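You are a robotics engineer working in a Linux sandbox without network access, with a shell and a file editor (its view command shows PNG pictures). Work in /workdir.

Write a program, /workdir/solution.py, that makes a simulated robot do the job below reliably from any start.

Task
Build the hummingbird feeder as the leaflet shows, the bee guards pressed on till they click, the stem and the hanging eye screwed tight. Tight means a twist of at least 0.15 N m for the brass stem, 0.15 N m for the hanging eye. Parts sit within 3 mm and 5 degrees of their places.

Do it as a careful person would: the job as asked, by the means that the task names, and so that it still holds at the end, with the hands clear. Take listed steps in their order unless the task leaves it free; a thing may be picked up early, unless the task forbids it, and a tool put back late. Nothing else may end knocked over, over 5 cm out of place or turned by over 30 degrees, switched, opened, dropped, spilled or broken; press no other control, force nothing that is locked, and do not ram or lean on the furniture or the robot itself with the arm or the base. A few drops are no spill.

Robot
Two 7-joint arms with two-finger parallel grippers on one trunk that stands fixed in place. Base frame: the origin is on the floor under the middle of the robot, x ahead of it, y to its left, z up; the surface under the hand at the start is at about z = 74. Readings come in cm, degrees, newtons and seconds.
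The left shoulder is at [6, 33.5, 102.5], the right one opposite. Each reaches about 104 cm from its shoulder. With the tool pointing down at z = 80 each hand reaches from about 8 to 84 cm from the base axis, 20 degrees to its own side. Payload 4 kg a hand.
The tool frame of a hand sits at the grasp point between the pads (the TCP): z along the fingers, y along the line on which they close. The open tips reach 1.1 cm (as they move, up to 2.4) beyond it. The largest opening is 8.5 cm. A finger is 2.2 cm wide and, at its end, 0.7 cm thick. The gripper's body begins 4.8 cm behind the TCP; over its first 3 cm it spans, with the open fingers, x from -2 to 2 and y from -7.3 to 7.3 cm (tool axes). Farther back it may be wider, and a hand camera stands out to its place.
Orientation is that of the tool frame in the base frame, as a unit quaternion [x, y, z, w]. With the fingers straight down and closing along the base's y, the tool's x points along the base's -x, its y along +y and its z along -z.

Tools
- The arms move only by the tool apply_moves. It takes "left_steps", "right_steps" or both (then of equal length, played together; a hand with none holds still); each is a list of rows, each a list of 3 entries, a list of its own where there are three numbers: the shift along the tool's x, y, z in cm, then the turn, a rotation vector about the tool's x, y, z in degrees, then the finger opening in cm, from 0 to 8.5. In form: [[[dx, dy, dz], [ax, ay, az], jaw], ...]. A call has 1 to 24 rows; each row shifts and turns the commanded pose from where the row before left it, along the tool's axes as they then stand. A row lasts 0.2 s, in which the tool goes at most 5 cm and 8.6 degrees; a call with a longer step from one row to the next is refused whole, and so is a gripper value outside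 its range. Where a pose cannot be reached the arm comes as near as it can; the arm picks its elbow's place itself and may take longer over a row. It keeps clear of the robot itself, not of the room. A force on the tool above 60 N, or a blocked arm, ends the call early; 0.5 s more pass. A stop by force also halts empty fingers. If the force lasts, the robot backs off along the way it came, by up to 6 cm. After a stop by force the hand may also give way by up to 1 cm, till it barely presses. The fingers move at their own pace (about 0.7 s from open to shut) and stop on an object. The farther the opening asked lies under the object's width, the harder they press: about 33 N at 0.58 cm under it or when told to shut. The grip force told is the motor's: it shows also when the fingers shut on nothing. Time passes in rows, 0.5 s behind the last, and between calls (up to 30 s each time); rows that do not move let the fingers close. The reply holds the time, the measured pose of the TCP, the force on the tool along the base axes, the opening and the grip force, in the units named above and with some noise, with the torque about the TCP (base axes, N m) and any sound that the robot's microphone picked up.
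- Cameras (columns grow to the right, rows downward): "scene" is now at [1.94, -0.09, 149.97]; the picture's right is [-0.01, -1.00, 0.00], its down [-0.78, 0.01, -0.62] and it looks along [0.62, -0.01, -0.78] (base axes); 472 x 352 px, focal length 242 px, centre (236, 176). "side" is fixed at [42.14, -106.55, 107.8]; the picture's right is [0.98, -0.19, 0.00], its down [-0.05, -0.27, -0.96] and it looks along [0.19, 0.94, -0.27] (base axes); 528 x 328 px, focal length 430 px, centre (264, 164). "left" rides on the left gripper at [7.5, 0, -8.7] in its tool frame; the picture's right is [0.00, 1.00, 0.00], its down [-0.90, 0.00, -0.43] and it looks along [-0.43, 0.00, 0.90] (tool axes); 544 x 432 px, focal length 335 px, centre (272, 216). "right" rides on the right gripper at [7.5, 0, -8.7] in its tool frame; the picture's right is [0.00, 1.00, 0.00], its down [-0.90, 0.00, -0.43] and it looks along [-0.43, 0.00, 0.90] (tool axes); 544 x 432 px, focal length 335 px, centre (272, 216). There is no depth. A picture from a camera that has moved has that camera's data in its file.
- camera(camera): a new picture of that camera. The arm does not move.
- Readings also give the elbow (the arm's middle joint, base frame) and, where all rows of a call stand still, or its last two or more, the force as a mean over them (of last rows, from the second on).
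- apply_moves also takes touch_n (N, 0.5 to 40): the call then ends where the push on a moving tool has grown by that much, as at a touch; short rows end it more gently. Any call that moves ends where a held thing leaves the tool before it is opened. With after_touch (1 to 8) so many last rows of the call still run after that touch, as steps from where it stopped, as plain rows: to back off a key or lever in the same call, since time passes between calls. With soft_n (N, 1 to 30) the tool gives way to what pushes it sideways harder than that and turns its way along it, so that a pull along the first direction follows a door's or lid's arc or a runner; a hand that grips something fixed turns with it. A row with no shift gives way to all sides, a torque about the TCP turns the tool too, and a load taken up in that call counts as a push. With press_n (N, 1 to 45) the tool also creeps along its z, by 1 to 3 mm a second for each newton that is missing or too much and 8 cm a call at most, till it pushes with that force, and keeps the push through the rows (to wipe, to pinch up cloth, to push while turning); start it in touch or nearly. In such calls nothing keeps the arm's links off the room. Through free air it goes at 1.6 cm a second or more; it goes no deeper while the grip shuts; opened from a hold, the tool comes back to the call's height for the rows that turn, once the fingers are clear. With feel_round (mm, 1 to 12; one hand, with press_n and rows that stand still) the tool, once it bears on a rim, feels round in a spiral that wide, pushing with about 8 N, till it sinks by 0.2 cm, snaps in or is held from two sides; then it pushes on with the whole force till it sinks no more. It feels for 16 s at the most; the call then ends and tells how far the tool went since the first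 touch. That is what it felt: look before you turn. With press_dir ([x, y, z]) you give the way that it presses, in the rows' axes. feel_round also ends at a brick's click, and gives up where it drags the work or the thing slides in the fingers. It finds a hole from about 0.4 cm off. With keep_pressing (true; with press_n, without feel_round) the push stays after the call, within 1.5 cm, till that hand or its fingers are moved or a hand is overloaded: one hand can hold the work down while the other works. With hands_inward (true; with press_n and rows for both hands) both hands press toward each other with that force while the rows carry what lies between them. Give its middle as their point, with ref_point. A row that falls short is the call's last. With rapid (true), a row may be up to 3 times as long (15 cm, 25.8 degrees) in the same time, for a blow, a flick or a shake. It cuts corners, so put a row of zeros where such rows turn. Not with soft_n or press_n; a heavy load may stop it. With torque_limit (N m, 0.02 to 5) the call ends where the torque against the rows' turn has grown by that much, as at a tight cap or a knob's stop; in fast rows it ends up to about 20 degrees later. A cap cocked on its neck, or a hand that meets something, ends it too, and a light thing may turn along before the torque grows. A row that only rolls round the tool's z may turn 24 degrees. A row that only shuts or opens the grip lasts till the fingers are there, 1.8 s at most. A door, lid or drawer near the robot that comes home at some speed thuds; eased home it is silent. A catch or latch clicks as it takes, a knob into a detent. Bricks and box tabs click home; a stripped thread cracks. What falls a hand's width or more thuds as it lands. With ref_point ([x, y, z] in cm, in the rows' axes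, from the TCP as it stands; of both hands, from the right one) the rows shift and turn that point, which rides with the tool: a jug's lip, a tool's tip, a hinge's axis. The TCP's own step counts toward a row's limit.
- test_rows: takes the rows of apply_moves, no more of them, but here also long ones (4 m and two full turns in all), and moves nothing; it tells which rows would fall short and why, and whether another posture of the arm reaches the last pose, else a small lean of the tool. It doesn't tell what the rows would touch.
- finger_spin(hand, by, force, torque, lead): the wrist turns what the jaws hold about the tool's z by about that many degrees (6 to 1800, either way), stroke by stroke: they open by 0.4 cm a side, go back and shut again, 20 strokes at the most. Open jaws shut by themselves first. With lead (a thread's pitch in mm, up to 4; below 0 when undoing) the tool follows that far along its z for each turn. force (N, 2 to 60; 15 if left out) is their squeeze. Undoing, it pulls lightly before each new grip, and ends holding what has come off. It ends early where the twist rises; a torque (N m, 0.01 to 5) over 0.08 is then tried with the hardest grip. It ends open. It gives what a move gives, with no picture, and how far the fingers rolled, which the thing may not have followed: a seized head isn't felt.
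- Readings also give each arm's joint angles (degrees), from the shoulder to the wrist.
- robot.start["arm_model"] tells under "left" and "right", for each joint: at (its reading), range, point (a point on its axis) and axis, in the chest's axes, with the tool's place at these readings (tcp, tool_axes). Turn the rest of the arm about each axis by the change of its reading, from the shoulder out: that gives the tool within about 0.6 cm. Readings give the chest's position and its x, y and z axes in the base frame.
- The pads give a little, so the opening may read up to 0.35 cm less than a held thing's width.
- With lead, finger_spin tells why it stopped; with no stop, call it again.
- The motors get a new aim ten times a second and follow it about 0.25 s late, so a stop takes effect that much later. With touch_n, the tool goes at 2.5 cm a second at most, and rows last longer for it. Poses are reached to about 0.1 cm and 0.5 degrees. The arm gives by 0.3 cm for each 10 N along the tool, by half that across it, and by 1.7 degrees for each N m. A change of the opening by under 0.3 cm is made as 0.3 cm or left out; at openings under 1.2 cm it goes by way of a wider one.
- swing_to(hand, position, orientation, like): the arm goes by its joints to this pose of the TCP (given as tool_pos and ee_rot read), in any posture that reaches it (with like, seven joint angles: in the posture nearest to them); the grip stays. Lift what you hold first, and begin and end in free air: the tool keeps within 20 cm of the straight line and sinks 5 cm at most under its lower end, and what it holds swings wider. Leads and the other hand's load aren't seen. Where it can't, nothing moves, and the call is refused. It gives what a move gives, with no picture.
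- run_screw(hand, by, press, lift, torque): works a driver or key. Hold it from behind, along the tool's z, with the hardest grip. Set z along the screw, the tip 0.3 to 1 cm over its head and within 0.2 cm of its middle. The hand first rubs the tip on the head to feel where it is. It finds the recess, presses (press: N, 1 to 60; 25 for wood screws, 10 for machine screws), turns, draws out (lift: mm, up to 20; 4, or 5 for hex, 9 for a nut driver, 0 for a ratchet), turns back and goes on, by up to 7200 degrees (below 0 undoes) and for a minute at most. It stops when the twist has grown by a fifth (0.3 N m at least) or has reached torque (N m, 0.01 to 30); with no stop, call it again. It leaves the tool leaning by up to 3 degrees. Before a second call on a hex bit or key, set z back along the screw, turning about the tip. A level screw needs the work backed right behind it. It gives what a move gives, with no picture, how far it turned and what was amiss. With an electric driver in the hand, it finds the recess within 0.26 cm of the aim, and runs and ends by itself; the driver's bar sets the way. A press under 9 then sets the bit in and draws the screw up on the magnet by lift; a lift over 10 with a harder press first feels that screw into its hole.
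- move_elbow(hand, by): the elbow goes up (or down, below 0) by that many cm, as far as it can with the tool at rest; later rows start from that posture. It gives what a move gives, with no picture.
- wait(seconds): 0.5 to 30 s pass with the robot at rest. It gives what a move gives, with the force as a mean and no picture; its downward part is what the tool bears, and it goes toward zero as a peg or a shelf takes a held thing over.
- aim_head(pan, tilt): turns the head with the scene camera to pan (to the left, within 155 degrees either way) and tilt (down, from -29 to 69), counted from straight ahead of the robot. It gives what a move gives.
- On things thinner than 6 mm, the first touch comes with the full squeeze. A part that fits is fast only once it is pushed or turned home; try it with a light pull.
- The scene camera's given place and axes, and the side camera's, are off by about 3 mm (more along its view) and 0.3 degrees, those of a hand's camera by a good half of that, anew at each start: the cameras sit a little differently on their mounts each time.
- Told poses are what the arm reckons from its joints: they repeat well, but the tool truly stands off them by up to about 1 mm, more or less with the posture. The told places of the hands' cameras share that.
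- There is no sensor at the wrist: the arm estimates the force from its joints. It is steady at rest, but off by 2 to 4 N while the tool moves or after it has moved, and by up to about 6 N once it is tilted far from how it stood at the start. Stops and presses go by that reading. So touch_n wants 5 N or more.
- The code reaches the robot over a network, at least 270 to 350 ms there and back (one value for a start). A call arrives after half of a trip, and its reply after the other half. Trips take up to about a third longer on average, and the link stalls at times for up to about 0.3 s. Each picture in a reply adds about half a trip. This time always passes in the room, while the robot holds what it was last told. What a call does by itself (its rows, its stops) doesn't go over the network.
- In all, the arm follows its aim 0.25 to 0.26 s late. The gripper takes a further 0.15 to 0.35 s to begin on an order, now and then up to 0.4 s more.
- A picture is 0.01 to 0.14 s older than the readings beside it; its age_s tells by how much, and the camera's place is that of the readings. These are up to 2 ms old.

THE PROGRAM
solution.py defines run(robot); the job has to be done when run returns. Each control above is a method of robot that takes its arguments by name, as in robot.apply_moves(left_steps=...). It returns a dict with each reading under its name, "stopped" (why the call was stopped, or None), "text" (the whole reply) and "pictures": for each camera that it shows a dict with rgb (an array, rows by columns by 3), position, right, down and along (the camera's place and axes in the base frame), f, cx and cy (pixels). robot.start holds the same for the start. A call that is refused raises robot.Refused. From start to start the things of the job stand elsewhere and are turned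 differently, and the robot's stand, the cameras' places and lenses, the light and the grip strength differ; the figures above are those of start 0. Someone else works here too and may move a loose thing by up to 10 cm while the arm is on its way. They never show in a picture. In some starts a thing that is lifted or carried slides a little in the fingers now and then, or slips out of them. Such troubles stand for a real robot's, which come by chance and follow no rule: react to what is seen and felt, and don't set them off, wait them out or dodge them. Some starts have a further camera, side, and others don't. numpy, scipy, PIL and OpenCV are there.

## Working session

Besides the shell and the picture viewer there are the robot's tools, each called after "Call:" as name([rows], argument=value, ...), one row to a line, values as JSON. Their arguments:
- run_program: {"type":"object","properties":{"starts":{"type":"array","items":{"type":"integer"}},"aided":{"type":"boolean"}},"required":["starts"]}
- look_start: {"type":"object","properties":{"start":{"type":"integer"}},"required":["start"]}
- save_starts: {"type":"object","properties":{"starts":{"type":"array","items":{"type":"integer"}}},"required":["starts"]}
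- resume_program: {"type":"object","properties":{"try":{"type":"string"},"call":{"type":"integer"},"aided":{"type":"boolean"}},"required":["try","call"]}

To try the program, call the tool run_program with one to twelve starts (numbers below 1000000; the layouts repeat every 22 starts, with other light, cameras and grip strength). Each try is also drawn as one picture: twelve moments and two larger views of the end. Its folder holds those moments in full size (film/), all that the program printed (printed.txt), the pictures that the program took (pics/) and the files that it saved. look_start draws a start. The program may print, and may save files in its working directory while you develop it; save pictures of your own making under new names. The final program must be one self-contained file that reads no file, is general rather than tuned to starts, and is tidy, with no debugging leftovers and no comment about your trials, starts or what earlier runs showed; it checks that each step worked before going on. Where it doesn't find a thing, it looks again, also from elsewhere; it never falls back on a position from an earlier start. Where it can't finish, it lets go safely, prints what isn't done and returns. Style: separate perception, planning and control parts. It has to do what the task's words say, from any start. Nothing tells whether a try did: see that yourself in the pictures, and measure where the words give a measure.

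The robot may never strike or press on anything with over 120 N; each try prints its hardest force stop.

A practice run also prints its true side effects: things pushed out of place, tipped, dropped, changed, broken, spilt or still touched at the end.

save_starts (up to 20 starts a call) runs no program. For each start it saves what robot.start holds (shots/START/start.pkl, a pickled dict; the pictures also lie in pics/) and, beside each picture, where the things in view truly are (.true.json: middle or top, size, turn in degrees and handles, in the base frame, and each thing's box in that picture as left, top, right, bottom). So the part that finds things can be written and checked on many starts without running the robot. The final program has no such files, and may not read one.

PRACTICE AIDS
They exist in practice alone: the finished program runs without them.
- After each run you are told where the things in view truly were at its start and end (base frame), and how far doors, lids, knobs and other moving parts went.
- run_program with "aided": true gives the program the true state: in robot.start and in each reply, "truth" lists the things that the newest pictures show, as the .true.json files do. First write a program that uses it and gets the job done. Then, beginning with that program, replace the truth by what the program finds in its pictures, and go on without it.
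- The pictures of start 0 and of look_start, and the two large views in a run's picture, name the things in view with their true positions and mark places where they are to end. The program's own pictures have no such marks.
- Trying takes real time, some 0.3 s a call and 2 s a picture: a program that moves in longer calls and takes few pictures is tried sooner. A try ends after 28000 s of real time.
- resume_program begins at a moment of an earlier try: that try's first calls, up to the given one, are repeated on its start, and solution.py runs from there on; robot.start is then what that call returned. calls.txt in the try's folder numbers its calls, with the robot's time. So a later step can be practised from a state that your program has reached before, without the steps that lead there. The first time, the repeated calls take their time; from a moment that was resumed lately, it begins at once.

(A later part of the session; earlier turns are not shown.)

Call:
run_program(starts=[1,2,3,4,5,6,7,8,9,10,11,12], aided=true)

```text
start 1: the program ran to its end; ended at 220 s after 145 calls; force stops 0; side effects: none; picture: runs/019_start1/film.png
truly, at the start (base frame, cm): nectar dish middle [63.4, 6.6, 77.2], turned -77.0 degrees; perch ring middle [70.0, 30.0, 74.8], turned -97.0 degrees; feeder cover middle [69.0, -18.0, 75.4], turned -90.0 degrees; flower middle [57.3, -23.4, 74.6], turned 139.0 degrees; flower middle [39.6, 3.3, 74.6], turned 135.0 degrees; flower middle [49.3, -42.2, 74.6], turned -46.0 degrees; flower middle [39.9, -18.0, 74.6], turned -134.0 degrees; flower middle [69.9, -6.3, 74.6], turned -13.0 degrees; ant moat middle [50.5, 47.0, 75.4], turned 167.0 degrees; bee guard middle [80.1, -31.1, 74.8], turned 164.0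 degrees; bee guard middle [50.1, -19.4, 74.8], turned 135.0 degrees; bee guard middle [77.3, -1.7, 74.8], turned -175.0 degrees; bee guard middle [68.4, -32.9, 74.8], turned 33.0 degrees; bee guard middle [55.6, -33.8, 74.8], turned -96.0 degrees; brass stem middle [47.5, 22.9, 75.0], turned -9.0 degrees; hanging eye middle [75.8, 50.3, 74.8], turned 155.0 degrees
truly, at the end (base frame, cm): nectar dish middle [63.4, 6.6, 77.2], turned -77.0 degrees; perch ring middle [70.0, 30.0, 74.8], turned -97.0 degrees; feeder cover middle [69.0, -18.0, 75.4], turned -90.0 degrees; flower middle [57.3, -23.4, 74.6], turned 139.0 degrees; flower middle [39.8, 3.3, 74.6], turned 119.0 degrees; flower middle [49.3, -42.2, 74.6], turned -46.0 degrees; flower middle [39.9, -18.0, 74.6], turned -134.0 degrees; flower middle [69.9, -6.3, 74.6], turned -13.0 degrees; ant moat middle [50.4, 47.0, 75.4], turned 167.0 degrees; bee guard middle [80.1, -31.1, 74.8], turned 164.0 degrees; bee guard middle [50.1, -19.2, 74.8], turned 136.0 degrees; bee guard middle [77.3, -1.7, 74.8], turned -175.0 degrees; bee guard middle [68.4, -32.9, 74.8], turned 33.0 degrees; bee guard middle [55.6, -33.8, 74.8], turned -96.0 degrees; brass stem middle [47.5, 22.9, 75.0], turned -9.0 degrees; hanging eye middle [75.8, 50.3, 74.8], turned 155.0 degrees
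f reach, approached as far as the arm can: row 1 (row 1: joint 6, 7 at its end (1 is at the shoulder); short by 2.1 cm and 0.0 degrees)
bee guard grip 28.7 BAD
    [ 1.22 -5.34 16.27] 0 0.0 175.2 [55.6, -33.8, 74.8]
    [ 1.3  -5.21 16.05] 0 0.0 176.2 [55.6, -33.8, 74.8]
    [ 1.4  -5.05 16.07] 0 0.0 177.2 [55.6, -33.8, 74.8]
    [13.49 -4.42 17.13] 0 0.0 180.2 [50.1, -19.2, 74.8]
    [ 7.22  5.22 17.13] 0 0.0 182.1 [50.1, -19.2, 74.8]
    [ 7.06  5.3  17.  ] 0 0.0 183.1 [50.1, -19.2, 74.8]
    [ 7.06  5.3  17.01] 0 0.0 184.9 [50.1, -19.2, 74.8]
       goto 189.3 right hand out of reach, approached as far as the arm can: row 2 (row 2: joint 6, 7 at its end (1 is at the shoulder); short by 0.3 cm and 0.0 degrees)
       goto 196.9 right hand out of reach, approached as far as the arm can: row 1 (row 1: joint 6, 7 at its end (1 is at the shoulder); short by 1.6 cm and 6.0 degrees)
       goto 198.4 right hand out of reach, approached as far as the arm can: row 1 (row 1: joint 6, 7 at its end (1 is at the shoulder); short by 1.9 cm and 0.0 degrees)
       goto 199.6 right hand out of reach, approached as far as the arm can: row 2 (row 2: joint 6, 7 at its end (1 is at the shoulder); short by 2.0 cm and 0.0 degrees)
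       goto 202.0 right hand out of reach, approached as far as the arm can: row 1 (row 1: joint 6, 7 at its end (1 is at the shoulder); short by 1.1 cm and 0.0 degrees)
       goto 203.0 right hand out of reach, approached as far as the arm can: row 1 (row 1: joint 6, 7 at its end (1 is at the shoulder); short by 1.8 cm and 0.0 degrees)
       goto 209.0 right hand out of reach, approached as far as the arm can: row 10 (row 10: joint 6, 7 at its end (1 is at the shoulder); short by 1.3 cm and 0.0 degrees)
       goto 210.2 right hand out of reach, approached as far as the arm can: row 2 (row 2: joint 6, 7 at its end (1 is at the shoulder); short by 2.4 cm and 1.0 degrees)
bee guard grip 31.5 BAD
    [-3.32 -4.73 14.72] 0 0.0 201.0 [55.6, -33.8, 74.8]
    [-3.03 -4.2  13.91] 0 0.0 202.0 [55.6, -33.8, 74.8]
    [-2.84 -4.08 14.14] 0 0.0 203.0 [55.6, -33.8, 74.8]
    [13.2  -4.92 17.35] 0 0.0 206.2 [50.1, -19.2, 74.8]
    [ 4.73 -3.57 17.13] 0 0.0 209.0 [55.6, -33.8, 74.8]
    [ 3.74 -3.03 14.98] 0 0.0 210.2 [55.6, -33.8, 74.8]
    [ 3.76 -3.04 15.  ] 0 0.0 211.9 [55.6, -33.8, 74.8]
       goto 215.8 right hand out of reach, approached as far as the arm can: row 3 (row 3: joint 6, 7 at its end (1 is at the shoulder); short by 0.3 cm and 0.0 degrees)

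start 2: the program ran to its end; ended at 228 s after 130 calls; force stops 0; side effects: none; picture: runs/019_start2/film.png
truly, at the start (base frame, cm): nectar dish middle [62.1, -1.2, 77.2], turned -87.0 degrees; perch ring middle [65.0, 25.0, 74.8], turned -90.0 degrees; feeder cover middle [61.1, -24.1, 75.4], turned -166.0 degrees; flower middle [47.6, 0.8, 74.6], turned 64.0 degrees; flower middle [60.5, -41.4, 74.6], turned 158.0 degrees; flower middle [44.4, -32.0, 74.6], turned -174.0 degrees; flower middle [45.4, -22.0, 74.6], turned -61.0 degrees; flower middle [41.8, -7.0, 74.6], turned -79.0 degrees; ant moat middle [46.3, 19.4, 75.4], turned 127.0 degrees; bee guard middle [37.8, -25.8, 74.8], turned 114.0 degrees; bee guard middle [82.6, -39.7, 74.8], turned 16.0 degrees; bee guard middle [82.6, -30.3, 74.8], turned -149.0 degrees; bee guard middle [42.3, -38.8, 74.8], turned 130.0 degrees; bee guard middle [80.1, -9.6, 74.8], turned -102.0 degrees; brass stem middle [55.1, 10.7, 75.0], turned -124.0 degrees; hanging eye middle [60.9, 41.0, 74.8], turned 64.0 degrees
truly, at the end (base frame, cm): nectar dish middle [62.2, -1.3, 77.2], turned -88.0 degrees; perch ring middle [65.0, 25.0, 74.8], turned -90.0 degrees; feeder cover middle [61.1, -24.1, 75.4], turned -165.0 degrees; flower middle [47.6, 0.8, 74.6], turned 64.0 degrees; flower middle [60.6, -41.4, 74.6], turned 158.0 degrees; flower middle [44.5, -31.9, 74.6], turned -174.0 degrees; flower middle [45.5, -21.9, 74.6], turned -60.0 degrees; flower middle [41.8, -7.0, 74.6], turned -79.0 degrees; ant moat middle [46.3, 19.4, 75.4], turned 127.0 degrees; bee guard middle [37.8, -25.8, 74.8], turned 114.0 degrees; bee guard middle [82.6, -39.7, 74.8], turned 16.0 degrees;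 bee guard middle [82.6, -30.3, 74.8], turned -149.0 degrees; bee guard middle [42.3, -38.8, 74.8], turned 130.0 degrees; bee guard middle [80.1, -9.6, 74.8], turned -102.0 degrees; brass stem middle [56.1, 9.8, 74.9], turned -142.0 degrees; hanging eye middle [60.9, 41.0, 74.8], turned 64.0 degrees
feeder cover grip 25.4 ok
flower grip 24.5 ok
flower grip 24.9 ok
flower grip 24.4 ok
flower grip 25.2 ok
       goto 138.6 stopped in row 5 (right hand): the force on the tool changed by as much as was asked; the commanded pose now lies on the row's line, as far along as the tool got
flower grip 25.0 ok
ant moat grip 25.0 ok
       goto 193.6 stopped in row 5 (left hand): the force on the tool changed by as much as was asked; the commanded pose now lies on the row's line, as far along as the tool got
brass stem grip 22.4 BAD
    [ 0.28 -0.81  2.84] 95 0.4 209.9 [55.8, 9.9, 74.9]
    [ 0.27 -0.68  2.84] 91 0.4 211.2 [55.2, 10.3, 76.8]
    [ 0.26 -0.78  2.89] 91 0.4 213.0 [55.5, 10.0, 89.2]
    [ 0.25 -0.71  2.84] 91 0.4 214.4 [52.4, 4.4, 89.2]
    [ 0.22 -0.75  2.83] 91 0.4 216.0 [55.6, 10.1, 89.2]
    [ 0.28 -0.73  2.87] 91 0.4 218.0 [55.6, 10.0, 75.9]
    [ 0.21 -0.69  2.82] 91 0.4 219.9 [55.6, 10.1, 76.0]
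       goto 222.2 stopped in row 5 (left hand): the force on the tool changed by as much as was asked; the commanded pose now lies on the row's line, as far along as the tool got

start 3: the program ran to its end; ended at 224 s after 145 calls; force stops 0; side effects: none; picture: runs/019_start3/film.png
truly, at the start (base frame, cm): nectar dish middle [63.0, 7.0, 77.2], turned -93.0 degrees; perch ring middle [63.2, 33.2, 74.8], turned -84.0 degrees; feeder cover middle [82.0, -36.3, 75.4], turned -154.0 degrees; flower middle [42.0, 10.5, 74.6], turned -67.0 degrees; flower middle [75.1, 5.1, 74.6], turned 69.0 degrees; flower middle [60.0, -28.3, 74.6], turned -123.0 degrees; flower middle [65.2, -39.6, 74.6], turned 74.0 degrees; flower middle [59.1, -14.6, 74.6], turned -8.0 degrees; ant moat middle [84.1, 35.6, 75.4], turned 82.0 degrees; bee guard middle [76.1, -12.3, 74.8], turned -16.0 degrees; bee guard middle [67.8, -23.7, 74.8], turned 16.0 degrees; bee guard middle [57.6, -9.3, 74.8], turned -161.0 degrees; bee guard middle [72.4, -18.7, 74.8], turned 109.0 degrees; bee guard middle [44.8, -19.8, 74.8], turned -161.0 degrees; brass stem middle [45.0, 38.8, 75.0], turned 121.0 degrees; hanging eye middle [40.5, 22.6, 74.8], turned -17.0 degrees
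truly, at the end (base frame, cm): nectar dish middle [63.0, 7.0, 77.2], turned -93.0 degrees; perch ring middle [63.2, 33.2, 74.8], turned -84.0 degrees; feeder cover middle [82.0, -36.3, 75.4], turned -154.0 degrees; flower middle [41.9, 10.5, 74.6], turned -67.0 degrees; flower middle [75.1, 5.1, 74.6], turned 69.0 degrees; flower middle [60.0, -28.3, 74.6], turned -123.0 degrees; flower middle [65.2, -39.6, 74.6], turned 74.0 degrees; flower middle [58.9, -14.6, 74.6], turned -8.0 degrees; ant moat middle [84.1, 35.6, 75.4], turned 82.0 degrees; bee guard middle [76.1, -12.3, 74.8], turned -16.0 degrees; bee guard middle [67.8, -23.7, 74.8], turned 16.0 degrees; bee guard middle [57.6, -9.2, 74.8], turned -162.0 degrees; bee guard middle [72.4, -18.7, 74.8], turned 109.0 degrees; bee guard middle [44.8, -19.7, 74.8], turned -163.0 degrees; brass stem middle [45.0, 38.8, 75.0], turned 121.0 degrees; hanging eye middle [40.5, 22.6, 74.8], turned -17.0 degrees
ort by 2.0 cm and 0.0 degrees)
       goto 170.5 right hand out of reach, approached as far as the arm can: row 7 (row 7: joint 6, 7 at its end (1 is at the shoulder); short by 1.3 cm and 0.0 degrees)
       goto 173.8 right hand out of reach, approached as far as the arm can: row 1 (row 1: joint 6, 7 at its end (1 is at the shoulder); short by 0.9 cm and 1.0 degrees)
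       goto 175.3 right hand out of reach, approached as far as the arm can: row 1 (row 1: joint 6, 7 at its end (1 is at the shoulder); short by 3.0 cm and 0.0 degrees)
       goto 176.3 right hand out of reach, approached as far as the arm can: row 1 (row 1: joint 6, 7 at its end (1 is at the shoulder); short by 1.0 cm and 0.0 degrees)
       goto 179.0 right hand out of reach, approached as far as the arm can: row 1 (row 1: joint 6, 7 at its end (1 is at the shoulder); short by 1.8 cm and 0.0 degrees)
       goto 180.0 right hand out of reach, approached as far as the arm can: row 1 (row 1: joint 6, 7 at its end (1 is at the shoulder); short by 2.0 cm and 0.0 degrees)
       goto 184.7 right hand out of reach, approached as far as the arm can: row 4 (row 4: joint 7 at its end (1 is at the shoulder); short by 1.7 cm and 0.0 degrees)
       goto 185.7 right hand out of reach, approached as far as the arm can: row 1 (row 1: joint 6, 7 at its end (1 is at the shoulder); short by 2.2 cm and 0.0 degrees)
bee guard grip 32.0 BAD
    [-3.76 11.28 15.88] 0 0.0 178.0 [44.8, -19.8, 74.8]
    [-3.16 11.61 15.63] 0 0.0 179.0 [44.8, -19.8, 74.8]
    [-2.86 11.79 15.63] 0 0.0 180.0 [44.8, -19.8, 74.8]
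    [ 0.99 -6.65 17.34] 0 0.0 182.9 [57.6, -9.2, 74.8]
    [ 0.16  1.41 17.16] 0 0.0 184.7 [57.6, -9.2, 74.8]
    [ 0.17  1.54 17.08] 0 0.0 185.7 [57.6, -9.2, 74.8]
    [ 0.17  1.54 17.08] 0 0.0 187.6 [57.6, -9.2, 74.8]
       goto 197.8 right hand out of reach, approached as far as the arm can: row 1 (row 1: joint 7 at its end (1 is at the shoulder); short by 1.3 cm and 0.0 degrees)
       goto 204.1 right hand out of reach, approached as far as the arm can: row 5 (row 5: joint 6, 7 at its end (1 is at the shoulder); short by 3.1 cm and 6.0 degrees)
       goto 213.9 right hand out of reach, approached as far as the arm can: row 4 (row 4: joint 6, 7 at its end (1 is at the shoulder); short by 1.2 cm and 0.0 degrees)
bee guard grip 39.9 ok
       goto 223.7 right hand out of reach, approached as far as the arm can: row 1 (row 1: joint 6, 7 at its end (1 is at the shoulder); short by 1.1 cm and 0.0 degrees)

start 4: the program ran to its end; ended at 227 s after 143 calls; force stops 0; side effects: none; picture: runs/019_start4/film.png
truly, at the start (base frame, cm): nectar dish middle [47.2, 10.0, 77.2], turned -126.0 degrees; perch ring middle [69.2, 37.6, 74.8], turned -108.0 degrees; feeder cover middle [61.2, -17.7, 75.4], turned -83.0 degrees; flower middle [74.6, 9.5, 74.6], turned -27.0 degrees; flower middle [51.3, -37.7, 74.6], turned -12.0 degrees; flower middle [60.6, -32.1, 74.6], turned -138.0 degrees; flower middle [75.0, -34.5, 74.6], turned 27.0 degrees; flower middle [46.9, -18.8, 74.6], turned -126.0 degrees; ant moat middle [49.4, 40.7, 75.4], turned 114.0 degrees; bee guard middle [51.6, -4.0, 74.8], turned -8.0 degrees; bee guard middle [83.4, -18.2, 74.8], turned 60.0 degrees; bee guard middle [40.1, -17.5, 74.8], turned 112.0 degrees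; bee guard middle [85.1, -25.9, 74.8], turned -16.0 degrees; bee guard middle [66.9, -32.2, 74.8], turned -103.0 degrees; brass stem middle [39.5, 34.7, 75.0], turned 103.0 degrees; hanging eye middle [49.6, 29.0, 74.8], turned -90.0 degrees
truly, at the end (base frame, cm): nectar dish middle [47.2, 10.0, 77.2], turned -126.0 degrees; perch ring middle [69.2, 37.6, 74.8], turned -108.0 degrees; feeder cover middle [61.2, -17.7, 75.4], turned -83.0 degrees; flower middle [74.6, 9.5, 74.6], turned -27.0 degrees; flower middle [51.3, -37.7, 74.6], turned -12.0 degrees; flower middle [60.6, -32.1, 74.6], turned -138.0 degrees; flower middle [75.0, -34.5, 74.6], turned 27.0 degrees; flower middle [46.9, -18.8, 74.6], turned -126.0 degrees; ant moat middle [49.4, 40.7, 75.4], turned 114.0 degrees; bee guard middle [51.6, -4.0, 74.8], turned -8.0 degrees; bee guard middle [83.4, -18.2, 74.8], turned 60.0 degrees; bee guard middle [40.1, -17.5, 74.8], turned 112.0 degrees; bee guard middle [85.1, -25.9, 74.8], turned -16.0 degrees; bee guard middle [66.9, -32.2, 74.8], turned -103.0 degrees; brass stem middle [39.5, 34.7, 75.0], turned 103.0 degrees; hanging eye middle [49.5, 29.0, 74.8], turned -90.0 degrees
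8 [51.6, -4.0, 74.8]
    [-0.2 -0.1 17.1] 0 0.0 160.4 [51.6, -4.0, 74.8]
    [-0.07  0.05  4.02] 0 0.0 162.5 [51.6, -4.0, 74.8]
    [-0.05  0.05  4.05] 0 0.0 164.3 [51.6, -4.0, 74.8]
       goto 166.6 stopped in row 5 (right hand): the force on the tool changed by as much as was asked; the commanded pose now lies on the row's line, as far along as the tool got
       goto 171.3 right hand out of reach, approached as far as the arm can: row 3 (row 3: joint 6, 7 at its end (1 is at the shoulder); short by 1.0 cm and 0.0 degrees)
       goto 175.2 right hand out of reach, approached as far as the arm can: row 2 (row 2: joint 6, 7 at its end (1 is at the shoulder); short by 0.8 cm and 1.0 degrees)
       goto 176.8 right hand out of reach, approached as far as the arm can: row 1 (row 1: joint 6, 7 at its end (1 is at the shoulder); short by 3.4 cm and 0.0 degrees)
       goto 177.8 right hand out of reach, approached as far as the arm can: row 1 (row 1: joint 6, 7 at its end (1 is at the shoulder); short by 1.4 cm and 0.0 degrees)
       goto 180.3 right hand out of reach, approached as far as the arm can: row 1 (row 1: joint 6, 7 at its end (1 is at the shoulder); short by 2.0 cm and 0.0 degrees)
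       goto 181.3 right hand out of reach, approached as far as the arm can: row 1 (row 1: joint 6, 7 at its end (1 is at the shoulder); short by 2.3 cm and 0.0 degrees)
       goto 185.5 right hand out of reach, approached as far as the arm can: row 5 (row 5: joint 6, 7 at its end (1 is at the shoulder); short by 2.5 cm and 0.0 degrees)
       goto 186.6 right hand out of reach, approached as far as the arm can: row 1 (row 1: joint 6, 7 at its end (1 is at the shoulder); short by 1.3 cm and 0.0 degrees)
bee guard grip 22.9 BAD
    [ 3.5  14.18 15.91] 0 0.0 179.2 [40.1, -17.5, 74.8]
    [ 3.58 14.28 15.79] 0 0.0 180.3 [40.1, -17.5, 74.8]
    [ 3.41 14.48 15.78] 0 0.0 181.3 [40.1, -17.5, 74.8]
    [-0.89  0.78 17.19] 0 0.0 183.6 [51.6, -4.0, 74.8]
    [-6.58  8.37 17.12] 0 0.0 185.5 [51.6, -4.0, 74.8]
    [-7.18  9.02 16.45] 0 0.0 186.6 [51.6, -4.0, 74.8]
    [-7.17  9.02 16.46] 0 0.0 188.5 [51.6, -4.0, 74.8]
       goto 193.9 right hand out of reach, approached as far as the arm can: row 3 (row 3: joint 6, 7 at its end (1 is at the shoulder); short by 0.5 cm and 0.0 degrees)
       goto 198.6 right hand out of reach, approached as far as the arm can: row 6 (row 6: joint 6, 7 at its end (1 is at the shoulder); short by 2.4 cm and 0.0 degrees)
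hanging eye grip 28.6 ok

start 5: the program ran to its end; ended at 215 s after 139 calls; force stops 0; side effects: none; picture: runs/019_start5/film.png
truly, at the start (base frame, cm): nectar dish middle [65.9, 19.1, 77.2], turned -89.0 degrees; perch ring middle [54.1, 44.9, 74.8], turned -91.0 degrees; feeder cover middle [69.5, -0.9, 75.4], turned -73.0 degrees; flower middle [55.9, -9.4, 74.6], turned 149.0 degrees; flower middle [52.2, 25.4, 74.6], turned 176.0 degrees; flower middle [43.3, 1.8, 74.6], turned -1.0 degrees; flower middle [48.3, 8.3, 74.6], turned -67.0 degrees; flower middle [60.0, -14.9, 74.6], turned -11.0 degrees; ant moat middle [73.5, 46.9, 75.4], turned 178.0 degrees; bee guard middle [44.1, -15.3, 74.8], turned 14.0 degrees; bee guard middle [56.6, -31.4, 74.8], turned 146.0 degrees; bee guard middle [65.7, -25.7, 74.8], turned 120.0 degrees; bee guard middle [84.1, -12.7, 74.8], turned 153.0 degrees; bee guard middle [38.6, -2.8, 74.8], turned 155.0 degrees; brass stem middle [64.0, 61.9, 75.0], turned 140.0 degrees; hanging eye middle [70.1, 33.9, 74.8], turned -10.0 degrees
truly, at the end (base frame, cm): nectar dish middle [65.9, 19.1, 77.2], turned -89.0 degrees; perch ring middle [54.1, 44.9, 74.8], turned -91.0 degrees; feeder cover middle [69.5, -0.9, 75.4], turned -73.0 degrees; flower middle [55.5, -9.2, 74.6], turned 149.0 degrees; flower middle [52.2, 25.5, 74.6], turned 175.0 degrees; flower middle [43.3, 1.8, 74.6], turned -1.0 degrees; flower middle [48.3, 8.4, 74.6], turned -67.0 degrees; flower middle [60.0, -14.9, 74.6], turned -11.0 degrees; ant moat middle [73.5, 46.9, 75.4], turned 178.0 degrees; bee guard middle [43.9, -15.4, 74.8], turned 14.0 degrees; bee guard middle [56.6, -31.4, 74.8], turned 146.0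 degrees; bee guard middle [65.7, -25.7, 74.8], turned 120.0 degrees; bee guard middle [38.6, -2.8, 74.8], turned 155.0 degrees; brass stem middle [64.0, 61.9, 75.0], turned 140.0 degrees; hanging eye middle [70.1, 33.9, 74.8], turned -10.0 degrees
38 14.6 ] 0 0.0 168.5 [56.6, -31.4, 74.8]
    [ 5.18 -8.29 14.42] 0 0.0 169.5 [56.6, -31.4, 74.8]
    [ 4.98 -8.17 14.39] 0 0.0 170.6 [56.6, -31.4, 74.8]
    [12.35  4.75 17.17] 0 0.0 173.0 [43.9, -15.4, 74.8]
    [ 3.85  9.   17.03] 0 0.0 174.8 [43.9, -15.4, 74.8]
    [ 3.02  9.37 16.32] 0 0.0 175.9 [43.9, -15.4, 74.8]
    [ 2.98  9.35 16.34] 0 0.0 177.8 [43.9, -15.4, 74.8]
       goto 183.6 right hand out of reach, approached as far as the arm can: row 3 (row 3: joint 6, 7 at its end (1 is at the shoulder); short by 0.3 cm and 1.0 degrees)
       goto 187.6 right hand out of reach, approached as far as the arm can: row 2 (row 2: joint 6, 7 at its end (1 is at the shoulder); short by 3.5 cm and 0.0 degrees)
       goto 191.0 right hand out of reach, approached as far as the arm can: row 1 (row 1: joint 6, 7 at its end (1 is at the shoulder); short by 1.3 cm and 3.0 degrees)
       goto 192.6 right hand out of reach, approached as far as the arm can: row 1 (row 1: joint 6, 7 at its end (1 is at the shoulder); short by 2.9 cm and 0.0 degrees)
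       goto 193.7 right hand out of reach, approached as far as the arm can: row 1 (row 1: joint 6, 7 at its end (1 is at the shoulder); short by 1.1 cm and 0.0 degrees)
       goto 196.4 right hand out of reach, approached as far as the arm can: row 1 (row 1: joint 6, 7 at its end (1 is at the shoulder); short by 2.2 cm and 0.0 degrees)
       goto 197.4 right hand out of reach, approached as far as the arm can: row 1 (row 1: joint 6, 7 at its end (1 is at the shoulder); short by 2.0 cm and 0.0 degrees)
       goto 201.9 right hand out of reach, approached as far as the arm can: row 5 (row 5: joint 6, 7 at its end (1 is at the shoulder); short by 2.1 cm and 0.0 degrees)
       goto 203.0 right hand out of reach, approached as far as the arm can: row 1 (row 1: joint 6, 7 at its end (1 is at the shoulder); short by 1.3 cm and 0.0 degrees)
bee guard grip 25.7 BAD
    [ 7.07 -5.31 15.68] 0 0.0 195.3 [56.6, -31.4, 74.8]
    [ 6.96 -5.16 15.48] 0 0.0 196.4 [56.6, -31.4, 74.8]
    [ 6.85 -5.08 15.6 ] 0 0.0 197.4 [56.6, -31.4, 74.8]
    [12.83  2.61 17.24] 0 0.0 199.9 [43.9, -15.4, 74.8]
    [ 7.73 11.52 17.17] 0 0.0 201.9 [43.9, -15.4, 74.8]
    [  6.6  -11.99  16.42] 0 0.0 203.0 [65.7, -25.7, 74.8]
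    [  6.53 -11.97  16.39] 0 0.0 204.8 [65.7, -25.7, 74.8]
       goto 213.0 right hand out of reach, approached as far as the arm can: row 1 (row 1: joint 6, 7 at its end (1 is at the shoulder); short by 3.3 cm and 0.0 degrees)

start 6: the program ran to its end; ended at 229 s after 144 calls; force stops 0; side effects: none; picture: runs/019_start6/film.png
truly, at the start (base frame, cm): nectar dish middle [45.9, 5.1, 77.2], turned -82.0 degrees; perch ring middle [68.6, 20.5, 74.8], turned -83.0 degrees; feeder cover middle [73.3, -13.8, 75.4], turned 174.0 degrees; flower middle [46.6, -41.0, 74.6], turned 72.0 degrees; flower middle [51.6, -9.7, 74.6], turned -137.0 degrees; flower middle [63.3, -28.7, 74.6], turned -101.0 degrees; flower middle [51.5, -32.2, 74.6], turned -70.0 degrees; flower middle [55.5, -18.4, 74.6], turned 93.0 degrees; ant moat middle [82.9, 39.9, 75.4], turned 98.0 degrees; bee guard middle [67.6, -28.1, 74.8], turned -173.0 degrees; bee guard middle [82.7, -31.0, 74.8], turned 156.0 degrees; bee guard middle [59.5, -2.5, 74.8], turned 38.0 degrees; bee guard middle [49.6, -19.6, 74.8], turned 179.0 degrees; bee guard middle [43.2, -25.2, 74.8], turned 108.0 degrees; brass stem middle [49.1, 24.1, 75.0], turned -104.0 degrees; hanging eye middle [63.2, 54.5, 74.8], turned -129.0 degrees
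truly, at the end (base frame, cm): nectar dish middle [45.9, 5.1, 77.2], turned -82.0 degrees; perch ring middle [68.6, 20.5, 74.8], turned -83.0 degrees; feeder cover middle [73.3, -13.8, 75.4], turned 174.0 degrees; flower middle [46.6, -41.0, 74.6], turned 72.0 degrees; flower middle [51.7, -9.7, 74.6], turned -138.0 degrees; flower middle [63.3, -28.7, 74.6], turned -101.0 degrees; flower middle [51.5, -32.2, 74.6], turned -70.0 degrees; flower middle [55.5, -18.5, 74.6], turned 93.0 degrees; ant moat middle [82.9, 39.9, 75.4], turned 98.0 degrees; bee guard middle [67.6, -28.1, 74.8], turned -173.0 degrees; bee guard middle [82.7, -31.0, 74.8], turned 156.0 degrees; bee guard middle [59.5, -2.5, 74.8], turned 38.0 degrees; bee guard middle [49.7, -19.6, 74.8], turned 179.0 degrees; bee guard middle [43.2, -25.2, 74.8], turned 108.0 degrees; brass stem middle [49.1, 24.1, 75.0], turned -104.0 degrees; hanging eye middle [63.2, 54.5, 74.8], turned -129.0 degrees
16.43] 0 0.0 160.9 [49.6, -19.6, 74.8]
       goto 168.1 right hand out of reach, approached as far as the arm can: row 2 (row 2: joint 6, 7 at its end (1 is at the shoulder); short by 0.3 cm and 0.0 degrees)
       goto 177.1 right hand out of reach, approached as far as the arm can: row 4 (row 4: joint 6, 7 at its end (1 is at the shoulder); short by 3.8 cm and 4.0 degrees)
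       goto 179.3 right hand out of reach, approached as far as the arm can: row 4 (row 4: joint 6, 7 at its end (1 is at the shoulder); short by 3.9 cm and 0.0 degrees)
       goto 180.6 right hand out of reach, approached as far as the arm can: row 2 (row 2: joint 7 at its end (1 is at the shoulder); short by 1.9 cm and 1.0 degrees)
       goto 183.5 right hand out of reach, approached as far as the arm can: row 2 (row 2: joint 6, 7 at its end (1 is at the shoulder); short by 1.2 cm and 1.0 degrees)
       goto 184.6 right hand out of reach, approached as far as the arm can: row 1 (row 1: joint 7 at its end (1 is at the shoulder); short by 1.4 cm and 0.0 degrees)
       goto 188.0 right hand out of reach, approached as far as the arm can: row 3 (row 3: joint 6, 7 at its end (1 is at the shoulder); short by 1.2 cm and 0.0 degrees)
       goto 189.3 right hand out of reach, approached as far as the arm can: row 2 (row 2: joint 7 at its end (1 is at the shoulder); short by 1.0 cm and 1.0 degrees)
bee guard grip 20.8 BAD
    [ 9.1   3.19 13.12] 0 0.0 182.2 [49.6, -19.6, 74.8]
    [-7.96  0.06 11.29] 0 0.0 183.5 [59.5, -2.5, 74.8]
    [-7.12  0.18 11.92] 0 0.0 184.6 [59.5, -2.5, 74.8]
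    [-5.27 -5.65 17.32] 0 0.0 186.2 [59.5, -2.5, 74.8]
    [-2.06 -2.22 17.25] 0 0.0 188.0 [59.5, -2.5, 74.8]
    [-1.78 -1.54 13.83] 0 0.0 189.3 [59.5, -2.5, 74.8]
    [-1.73 -1.54 13.84] 0 0.0 191.2 [59.5, -2.5, 74.8]
       goto 201.0 right hand out of reach, approached as far as the arm can: row 1 (row 1: joint 7 at its end (1 is at the shoulder); short by 2.9 cm and 0.0 degrees)
       goto 203.6 right hand out of reach, approached as far as the arm can: row 9 (row 9: joint 6, 7 at its end (1 is at the shoulder); short by 3.7 cm and 0.0 degrees)
       goto 207.3 right hand out of reach, approached as far as the arm can: row 2 (row 2: joint 6, 7 at its end (1 is at the shoulder); short by 1.0 cm and 3.0 degrees)
bee guard grip 25.7 ok
       goto 228.8 right hand out of reach, approached as far as the arm can: row 2 (row 2: joint 6, 7 at its end (1 is at the shoulder); short by 1.1 cm and 0.0 degrees)

start 7: the program ran to its end; ended at 199 s after 125 calls; force stops 0; side effects: none; picture: runs/019_start7/film.png
truly, at the start (base frame, cm): nectar dish middle [59.6, 10.9, 77.2], turned -89.0 degrees; perch ring middle [62.2, 35.7, 74.8], turned -74.0 degrees; feeder cover middle [70.5, -10.7, 75.4], turned -98.0 degrees; flower middle [82.1, -33.3, 74.6], turned -34.0 degrees; flower middle [72.6, 6.9, 74.6], turned 70.0 degrees; flower middle [42.6, 4.0, 74.6], turned 39.0 degrees; flower middle [37.3, -30.1, 74.6], turned 3.0 degrees; flower middle [46.9, -23.7, 74.6], turned 19.0 degrees; ant moat middle [82.7, 54.0, 75.4], turned -56.0 degrees; bee guard middle [54.9, -4.9, 74.8], turned 32.0 degrees; bee guard middle [63.1, -30.8, 74.8], turned 92.0 degrees; bee guard middle [61.9, -40.3, 74.8], turned -5.0 degrees; bee guard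 middle [70.6, -32.0, 74.8], turned 17.0 degrees; bee guard middle [77.5, -26.7, 74.8], turned -73.0 degrees; brass stem middle [87.0, 26.8, 75.0], turned -75.0 degrees; hanging eye middle [60.3, 53.9, 74.8], turned -94.0 degrees
truly, at the end (base frame, cm): nectar dish middle [59.6, 10.9, 77.2], turned -89.0 degrees; perch ring middle [62.2, 35.7, 74.8], turned -74.0 degrees; feeder cover middle [70.5, -10.7, 75.4], turned -98.0 degrees; flower middle [82.1, -33.3, 74.6], turned -34.0 degrees; flower middle [72.6, 6.9, 74.6], turned 70.0 degrees; flower middle [42.6, 4.0, 74.6], turned 39.0 degrees; flower middle [37.3, -30.1, 74.6], turned 3.0 degrees; flower middle [47.4, -23.8, 74.6], turned 19.0 degrees; ant moat middle [82.7, 54.0, 75.4], turned -56.0 degrees; bee guard middle [54.9, -4.9, 74.8], turned 32.0 degrees; bee guard middle [63.1, -30.8, 74.8], turned 92.0 degrees; bee guard middle [61.9, -40.3, 74.8], turned -5.0 degrees; bee guard middle [70.6, -32.0, 74.8], turned 17.0 degrees; bee guard middle [77.5, -26.7, 74.8], turned -73.0 degrees; brass stem middle [87.0, 26.8, 75.0], turned -75.0 degrees; hanging eye middle [60.3, 53.9, 74.8], turned -93.0 degrees
m can: row 1 (row 1: joint 6, 7 at its end (1 is at the shoulder); short by 1.3 cm and 0.0 degrees)
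bee guard grip 21.1 BAD
    [ -1.86 -13.44  16.41] 0 0.0 115.1 [61.9, -40.3, 74.8]
    [ -1.83 -13.23  16.17] 0 0.0 116.1 [61.9, -40.3, 74.8]
    [ -1.96 -13.02  16.24] 0 0.0 117.2 [61.9, -40.3, 74.8]
    [-1.64 -2.23 17.24] 0 0.0 120.6 [54.9, -4.9, 74.8]
    [ 3.54 -9.03 17.29] 0 0.0 123.2 [63.1, -30.8, 74.8]
    [ 2.75 -8.56 16.61] 0 0.0 124.3 [63.1, -30.8, 74.8]
    [ 2.71 -8.55 16.63] 0 0.0 126.1 [63.1, -30.8, 74.8]
       goto 131.2 right hand out of reach, approached as far as the arm can: row 2 (row 2: joint 6, 7 at its end (1 is at the shoulder); short by 0.4 cm and 0.0 degrees)
       goto 139.3 right hand out of reach, approached as far as the arm can: row 1 (row 1: joint 6, 7 at its end (1 is at the shoulder); short by 2.8 cm and 4.0 degrees)
       goto 140.8 right hand out of reach, approached as far as the arm can: row 1 (row 1: joint 6, 7 at its end (1 is at the shoulder); short by 3.3 cm and 0.0 degrees)
       goto 141.9 right hand out of reach, approached as far as the arm can: row 1 (row 1: joint 6, 7 at its end (1 is at the shoulder); short by 1.1 cm and 0.0 degrees)
       goto 144.4 right hand out of reach, approached as far as the arm can: row 1 (row 1: joint 6, 7 at its end (1 is at the shoulder); short by 2.0 cm and 0.0 degrees)
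       goto 145.5 right hand out of reach, approached as far as the arm can: row 1 (row 1: joint 6, 7 at its end (1 is at the shoulder); short by 2.0 cm and 0.0 degrees)
       goto 151.0 right hand out of reach, approached as far as the arm can: row 6 (row 6: joint 6, 7 at its end (1 is at the shoulder); short by 1.3 cm and 0.0 degrees)
       goto 152.1 right hand out of reach, approached as far as the arm can: row 1 (row 1: joint 6, 7 at its end (1 is at the shoulder); short by 2.0 cm and 0.0 degrees)
bee guard grip 21.0 BAD
    [ -0.76 -13.26  16.46] 0 0.0 143.4 [61.9, -40.3, 74.8]
    [ -0.52 -13.05  16.24] 0 0.0 144.4 [61.9, -40.3, 74.8]
    [ -0.48 -12.79  16.33] 0 0.0 145.5 [61.9, -40.3, 74.8]
    [-1.65 -2.21 17.3 ] 0 0.0 148.7 [54.9, -4.9, 74.8]
    [-7.12  9.29 17.07] 0 0.0 151.0 [54.9, -4.9, 74.8]
    [-7.29  9.53 16.8 ] 0 0.0 152.1 [54.9, -4.9, 74.8]
    [-7.31  9.49 16.79] 0 0.0 153.9 [54.9, -4.9, 74.8]
       goto 159.7 right hand out of reach, approached as far as the arm can: row 2 (row 2: joint 6, 7 at its end (1 is at the shoulder); short by 0.3 cm and 0.0 degrees)
hanging eye grip 26.0 ok

start 8: the program ran to its end; ended at 226 s after 148 calls; force stops 0; side effects: none; picture: runs/019_start8/film.png
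truly, at the start (base frame, cm): nectar dish middle [49.5, -0.9, 77.2], turned 102.0 degrees; perch ring middle [74.3, 5.5, 74.8], turned -163.0 degrees; feeder cover middle [74.0, -33.0, 75.4], turned -90.0 degrees; flower middle [54.5, -23.8, 74.6], turned -47.0 degrees; flower middle [86.5, -38.0, 74.6], turned -61.0 degrees; flower middle [89.2, -54.8, 74.6], turned 72.0 degrees; flower middle [71.9, -47.8, 74.6], turned -9.0 degrees; flower middle [48.1, -35.3, 74.6], turned -136.0 degrees; ant moat middle [46.0, 24.9, 75.4], turned 134.0 degrees; bee guard middle [66.6, -18.0, 74.8], turned 100.0 degrees; bee guard middle [75.4, -18.4, 74.8], turned -6.0 degrees; bee guard middle [56.3, -42.8, 74.8], turned -135.0 degrees; bee guard middle [56.7, -18.1, 74.8], turned 12.0 degrees; bee guard middle [59.6, -25.0, 74.8], turned -33.0 degrees; brass stem middle [95.6, 32.3, 75.0], turned -11.0 degrees; hanging eye middle [65.3, 36.2, 74.8], turned -108.0 degrees
truly, at the end (base frame, cm): nectar dish middle [49.5, -0.9, 77.2], turned 102.0 degrees; perch ring middle [74.3, 5.5, 74.8], turned -163.0 degrees; feeder cover middle [74.0, -33.0, 75.4], turned -90.0 degrees; flower middle [54.5, -23.8, 74.6], turned -47.0 degrees; flower middle [86.5, -38.0, 74.6], turned -61.0 degrees; flower middle [89.2, -54.8, 74.6], turned 72.0 degrees; flower middle [71.9, -47.8, 74.6], turned -9.0 degrees; flower middle [48.1, -35.3, 74.6], turned -136.0 degrees; ant moat middle [45.9, 24.9, 75.4], turned 135.0 degrees; bee guard middle [66.6, -18.0, 74.8], turned 100.0 degrees; bee guard middle [75.4, -18.4, 74.8], turned -6.0 degrees; bee guard middle [56.3, -42.8, 74.8], turned -135.0 degrees; bee guard middle [56.7, -18.1, 74.8], turned 11.0 degrees; bee guard middle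 [59.6, -25.0, 74.8], turned -33.0 degrees; brass stem middle [95.6, 32.3, 75.0], turned -11.0 degrees; hanging eye middle [65.3, 36.2, 74.8], turned -108.0 degrees
 cm and 0.0 degrees)
       goto 175.8 right hand out of reach, approached as far as the arm can: row 1 (row 1: joint 6, 7 at its end (1 is at the shoulder); short by 0.7 cm and 1.0 degrees)
       goto 184.9 right hand out of reach, approached as far as the arm can: row 5 (row 5: joint 6, 7 at its end (1 is at the shoulder); short by 1.2 cm and 0.0 degrees)
bee guard grip 32.2 ok
       goto 198.1 right hand out of reach, approached as far as the arm can: row 5 (row 5: joint 6, 7 at its end (1 is at the shoulder); short by 3.9 cm and 0.0 degrees)
       goto 201.1 right hand out of reach, approached as far as the arm can: row 1 (row 1: joint 6, 7 at its end (1 is at the shoulder); short by 1.6 cm and 4.0 degrees)
       goto 202.8 right hand out of reach, approached as far as the arm can: row 1 (row 1: joint 6, 7 at its end (1 is at the shoulder); short by 2.5 cm and 0.0 degrees)
       goto 204.0 right hand out of reach, approached as far as the arm can: row 2 (row 2: joint 6, 7 at its end (1 is at the shoulder); short by 1.0 cm and 0.0 degrees)
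       goto 206.4 right hand out of reach, approached as far as the arm can: row 1 (row 1: joint 6, 7 at its end (1 is at the shoulder); short by 1.3 cm and 1.0 degrees)
       goto 207.6 right hand out of reach, approached as far as the arm can: row 1 (row 1: joint 6, 7 at its end (1 is at the shoulder); short by 1.2 cm and 0.0 degrees)
       goto 212.7 right hand out of reach, approached as far as the arm can: row 7 (row 7: joint 6, 7 at its end (1 is at the shoulder); short by 1.1 cm and 0.0 degrees)
       goto 213.9 right hand out of reach, approached as far as the arm can: row 2 (row 2: joint 6, 7 at its end (1 is at the shoulder); short by 2.4 cm and 0.0 degrees)
bee guard grip 26.9 BAD
    [-6.7  -4.05 13.96] 0 0.0 205.4 [59.6, -25.0, 74.8]
    [-6.31 -3.76 13.13] 0 0.0 206.4 [59.6, -25.0, 74.8]
    [-5.45 -3.36 13.65] 0 0.0 207.6 [59.6, -25.0, 74.8]
    [  9.17 -10.11  17.34] 0 0.0 210.4 [56.7, -18.1, 74.8]
    [-1.01  1.49 17.09] 0 0.0 212.7 [56.7, -18.1, 74.8]
    [-1.62  2.14 14.91] 0 0.0 213.9 [56.7, -18.1, 74.8]
    [-1.61  2.14 14.93] 0 0.0 215.8 [56.7, -18.1, 74.8]
       goto 221.3 right hand out of reach, approached as far as the arm can: row 6 (row 6: joint 7 at its end (1 is at the shoulder); short by 0.3 cm and 0.0 degrees)
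       goto 224.1 right hand out of reach, approached as far as the arm can: row 2 (row 2: joint 6, 7 at its end (1 is at the shoulder); short by 1.3 cm and 0.0 degrees)

start 9: the program ran to its end; ended at 229 s after 144 calls; force stops 0; side effects: none; picture: runs/019_start9/film.png
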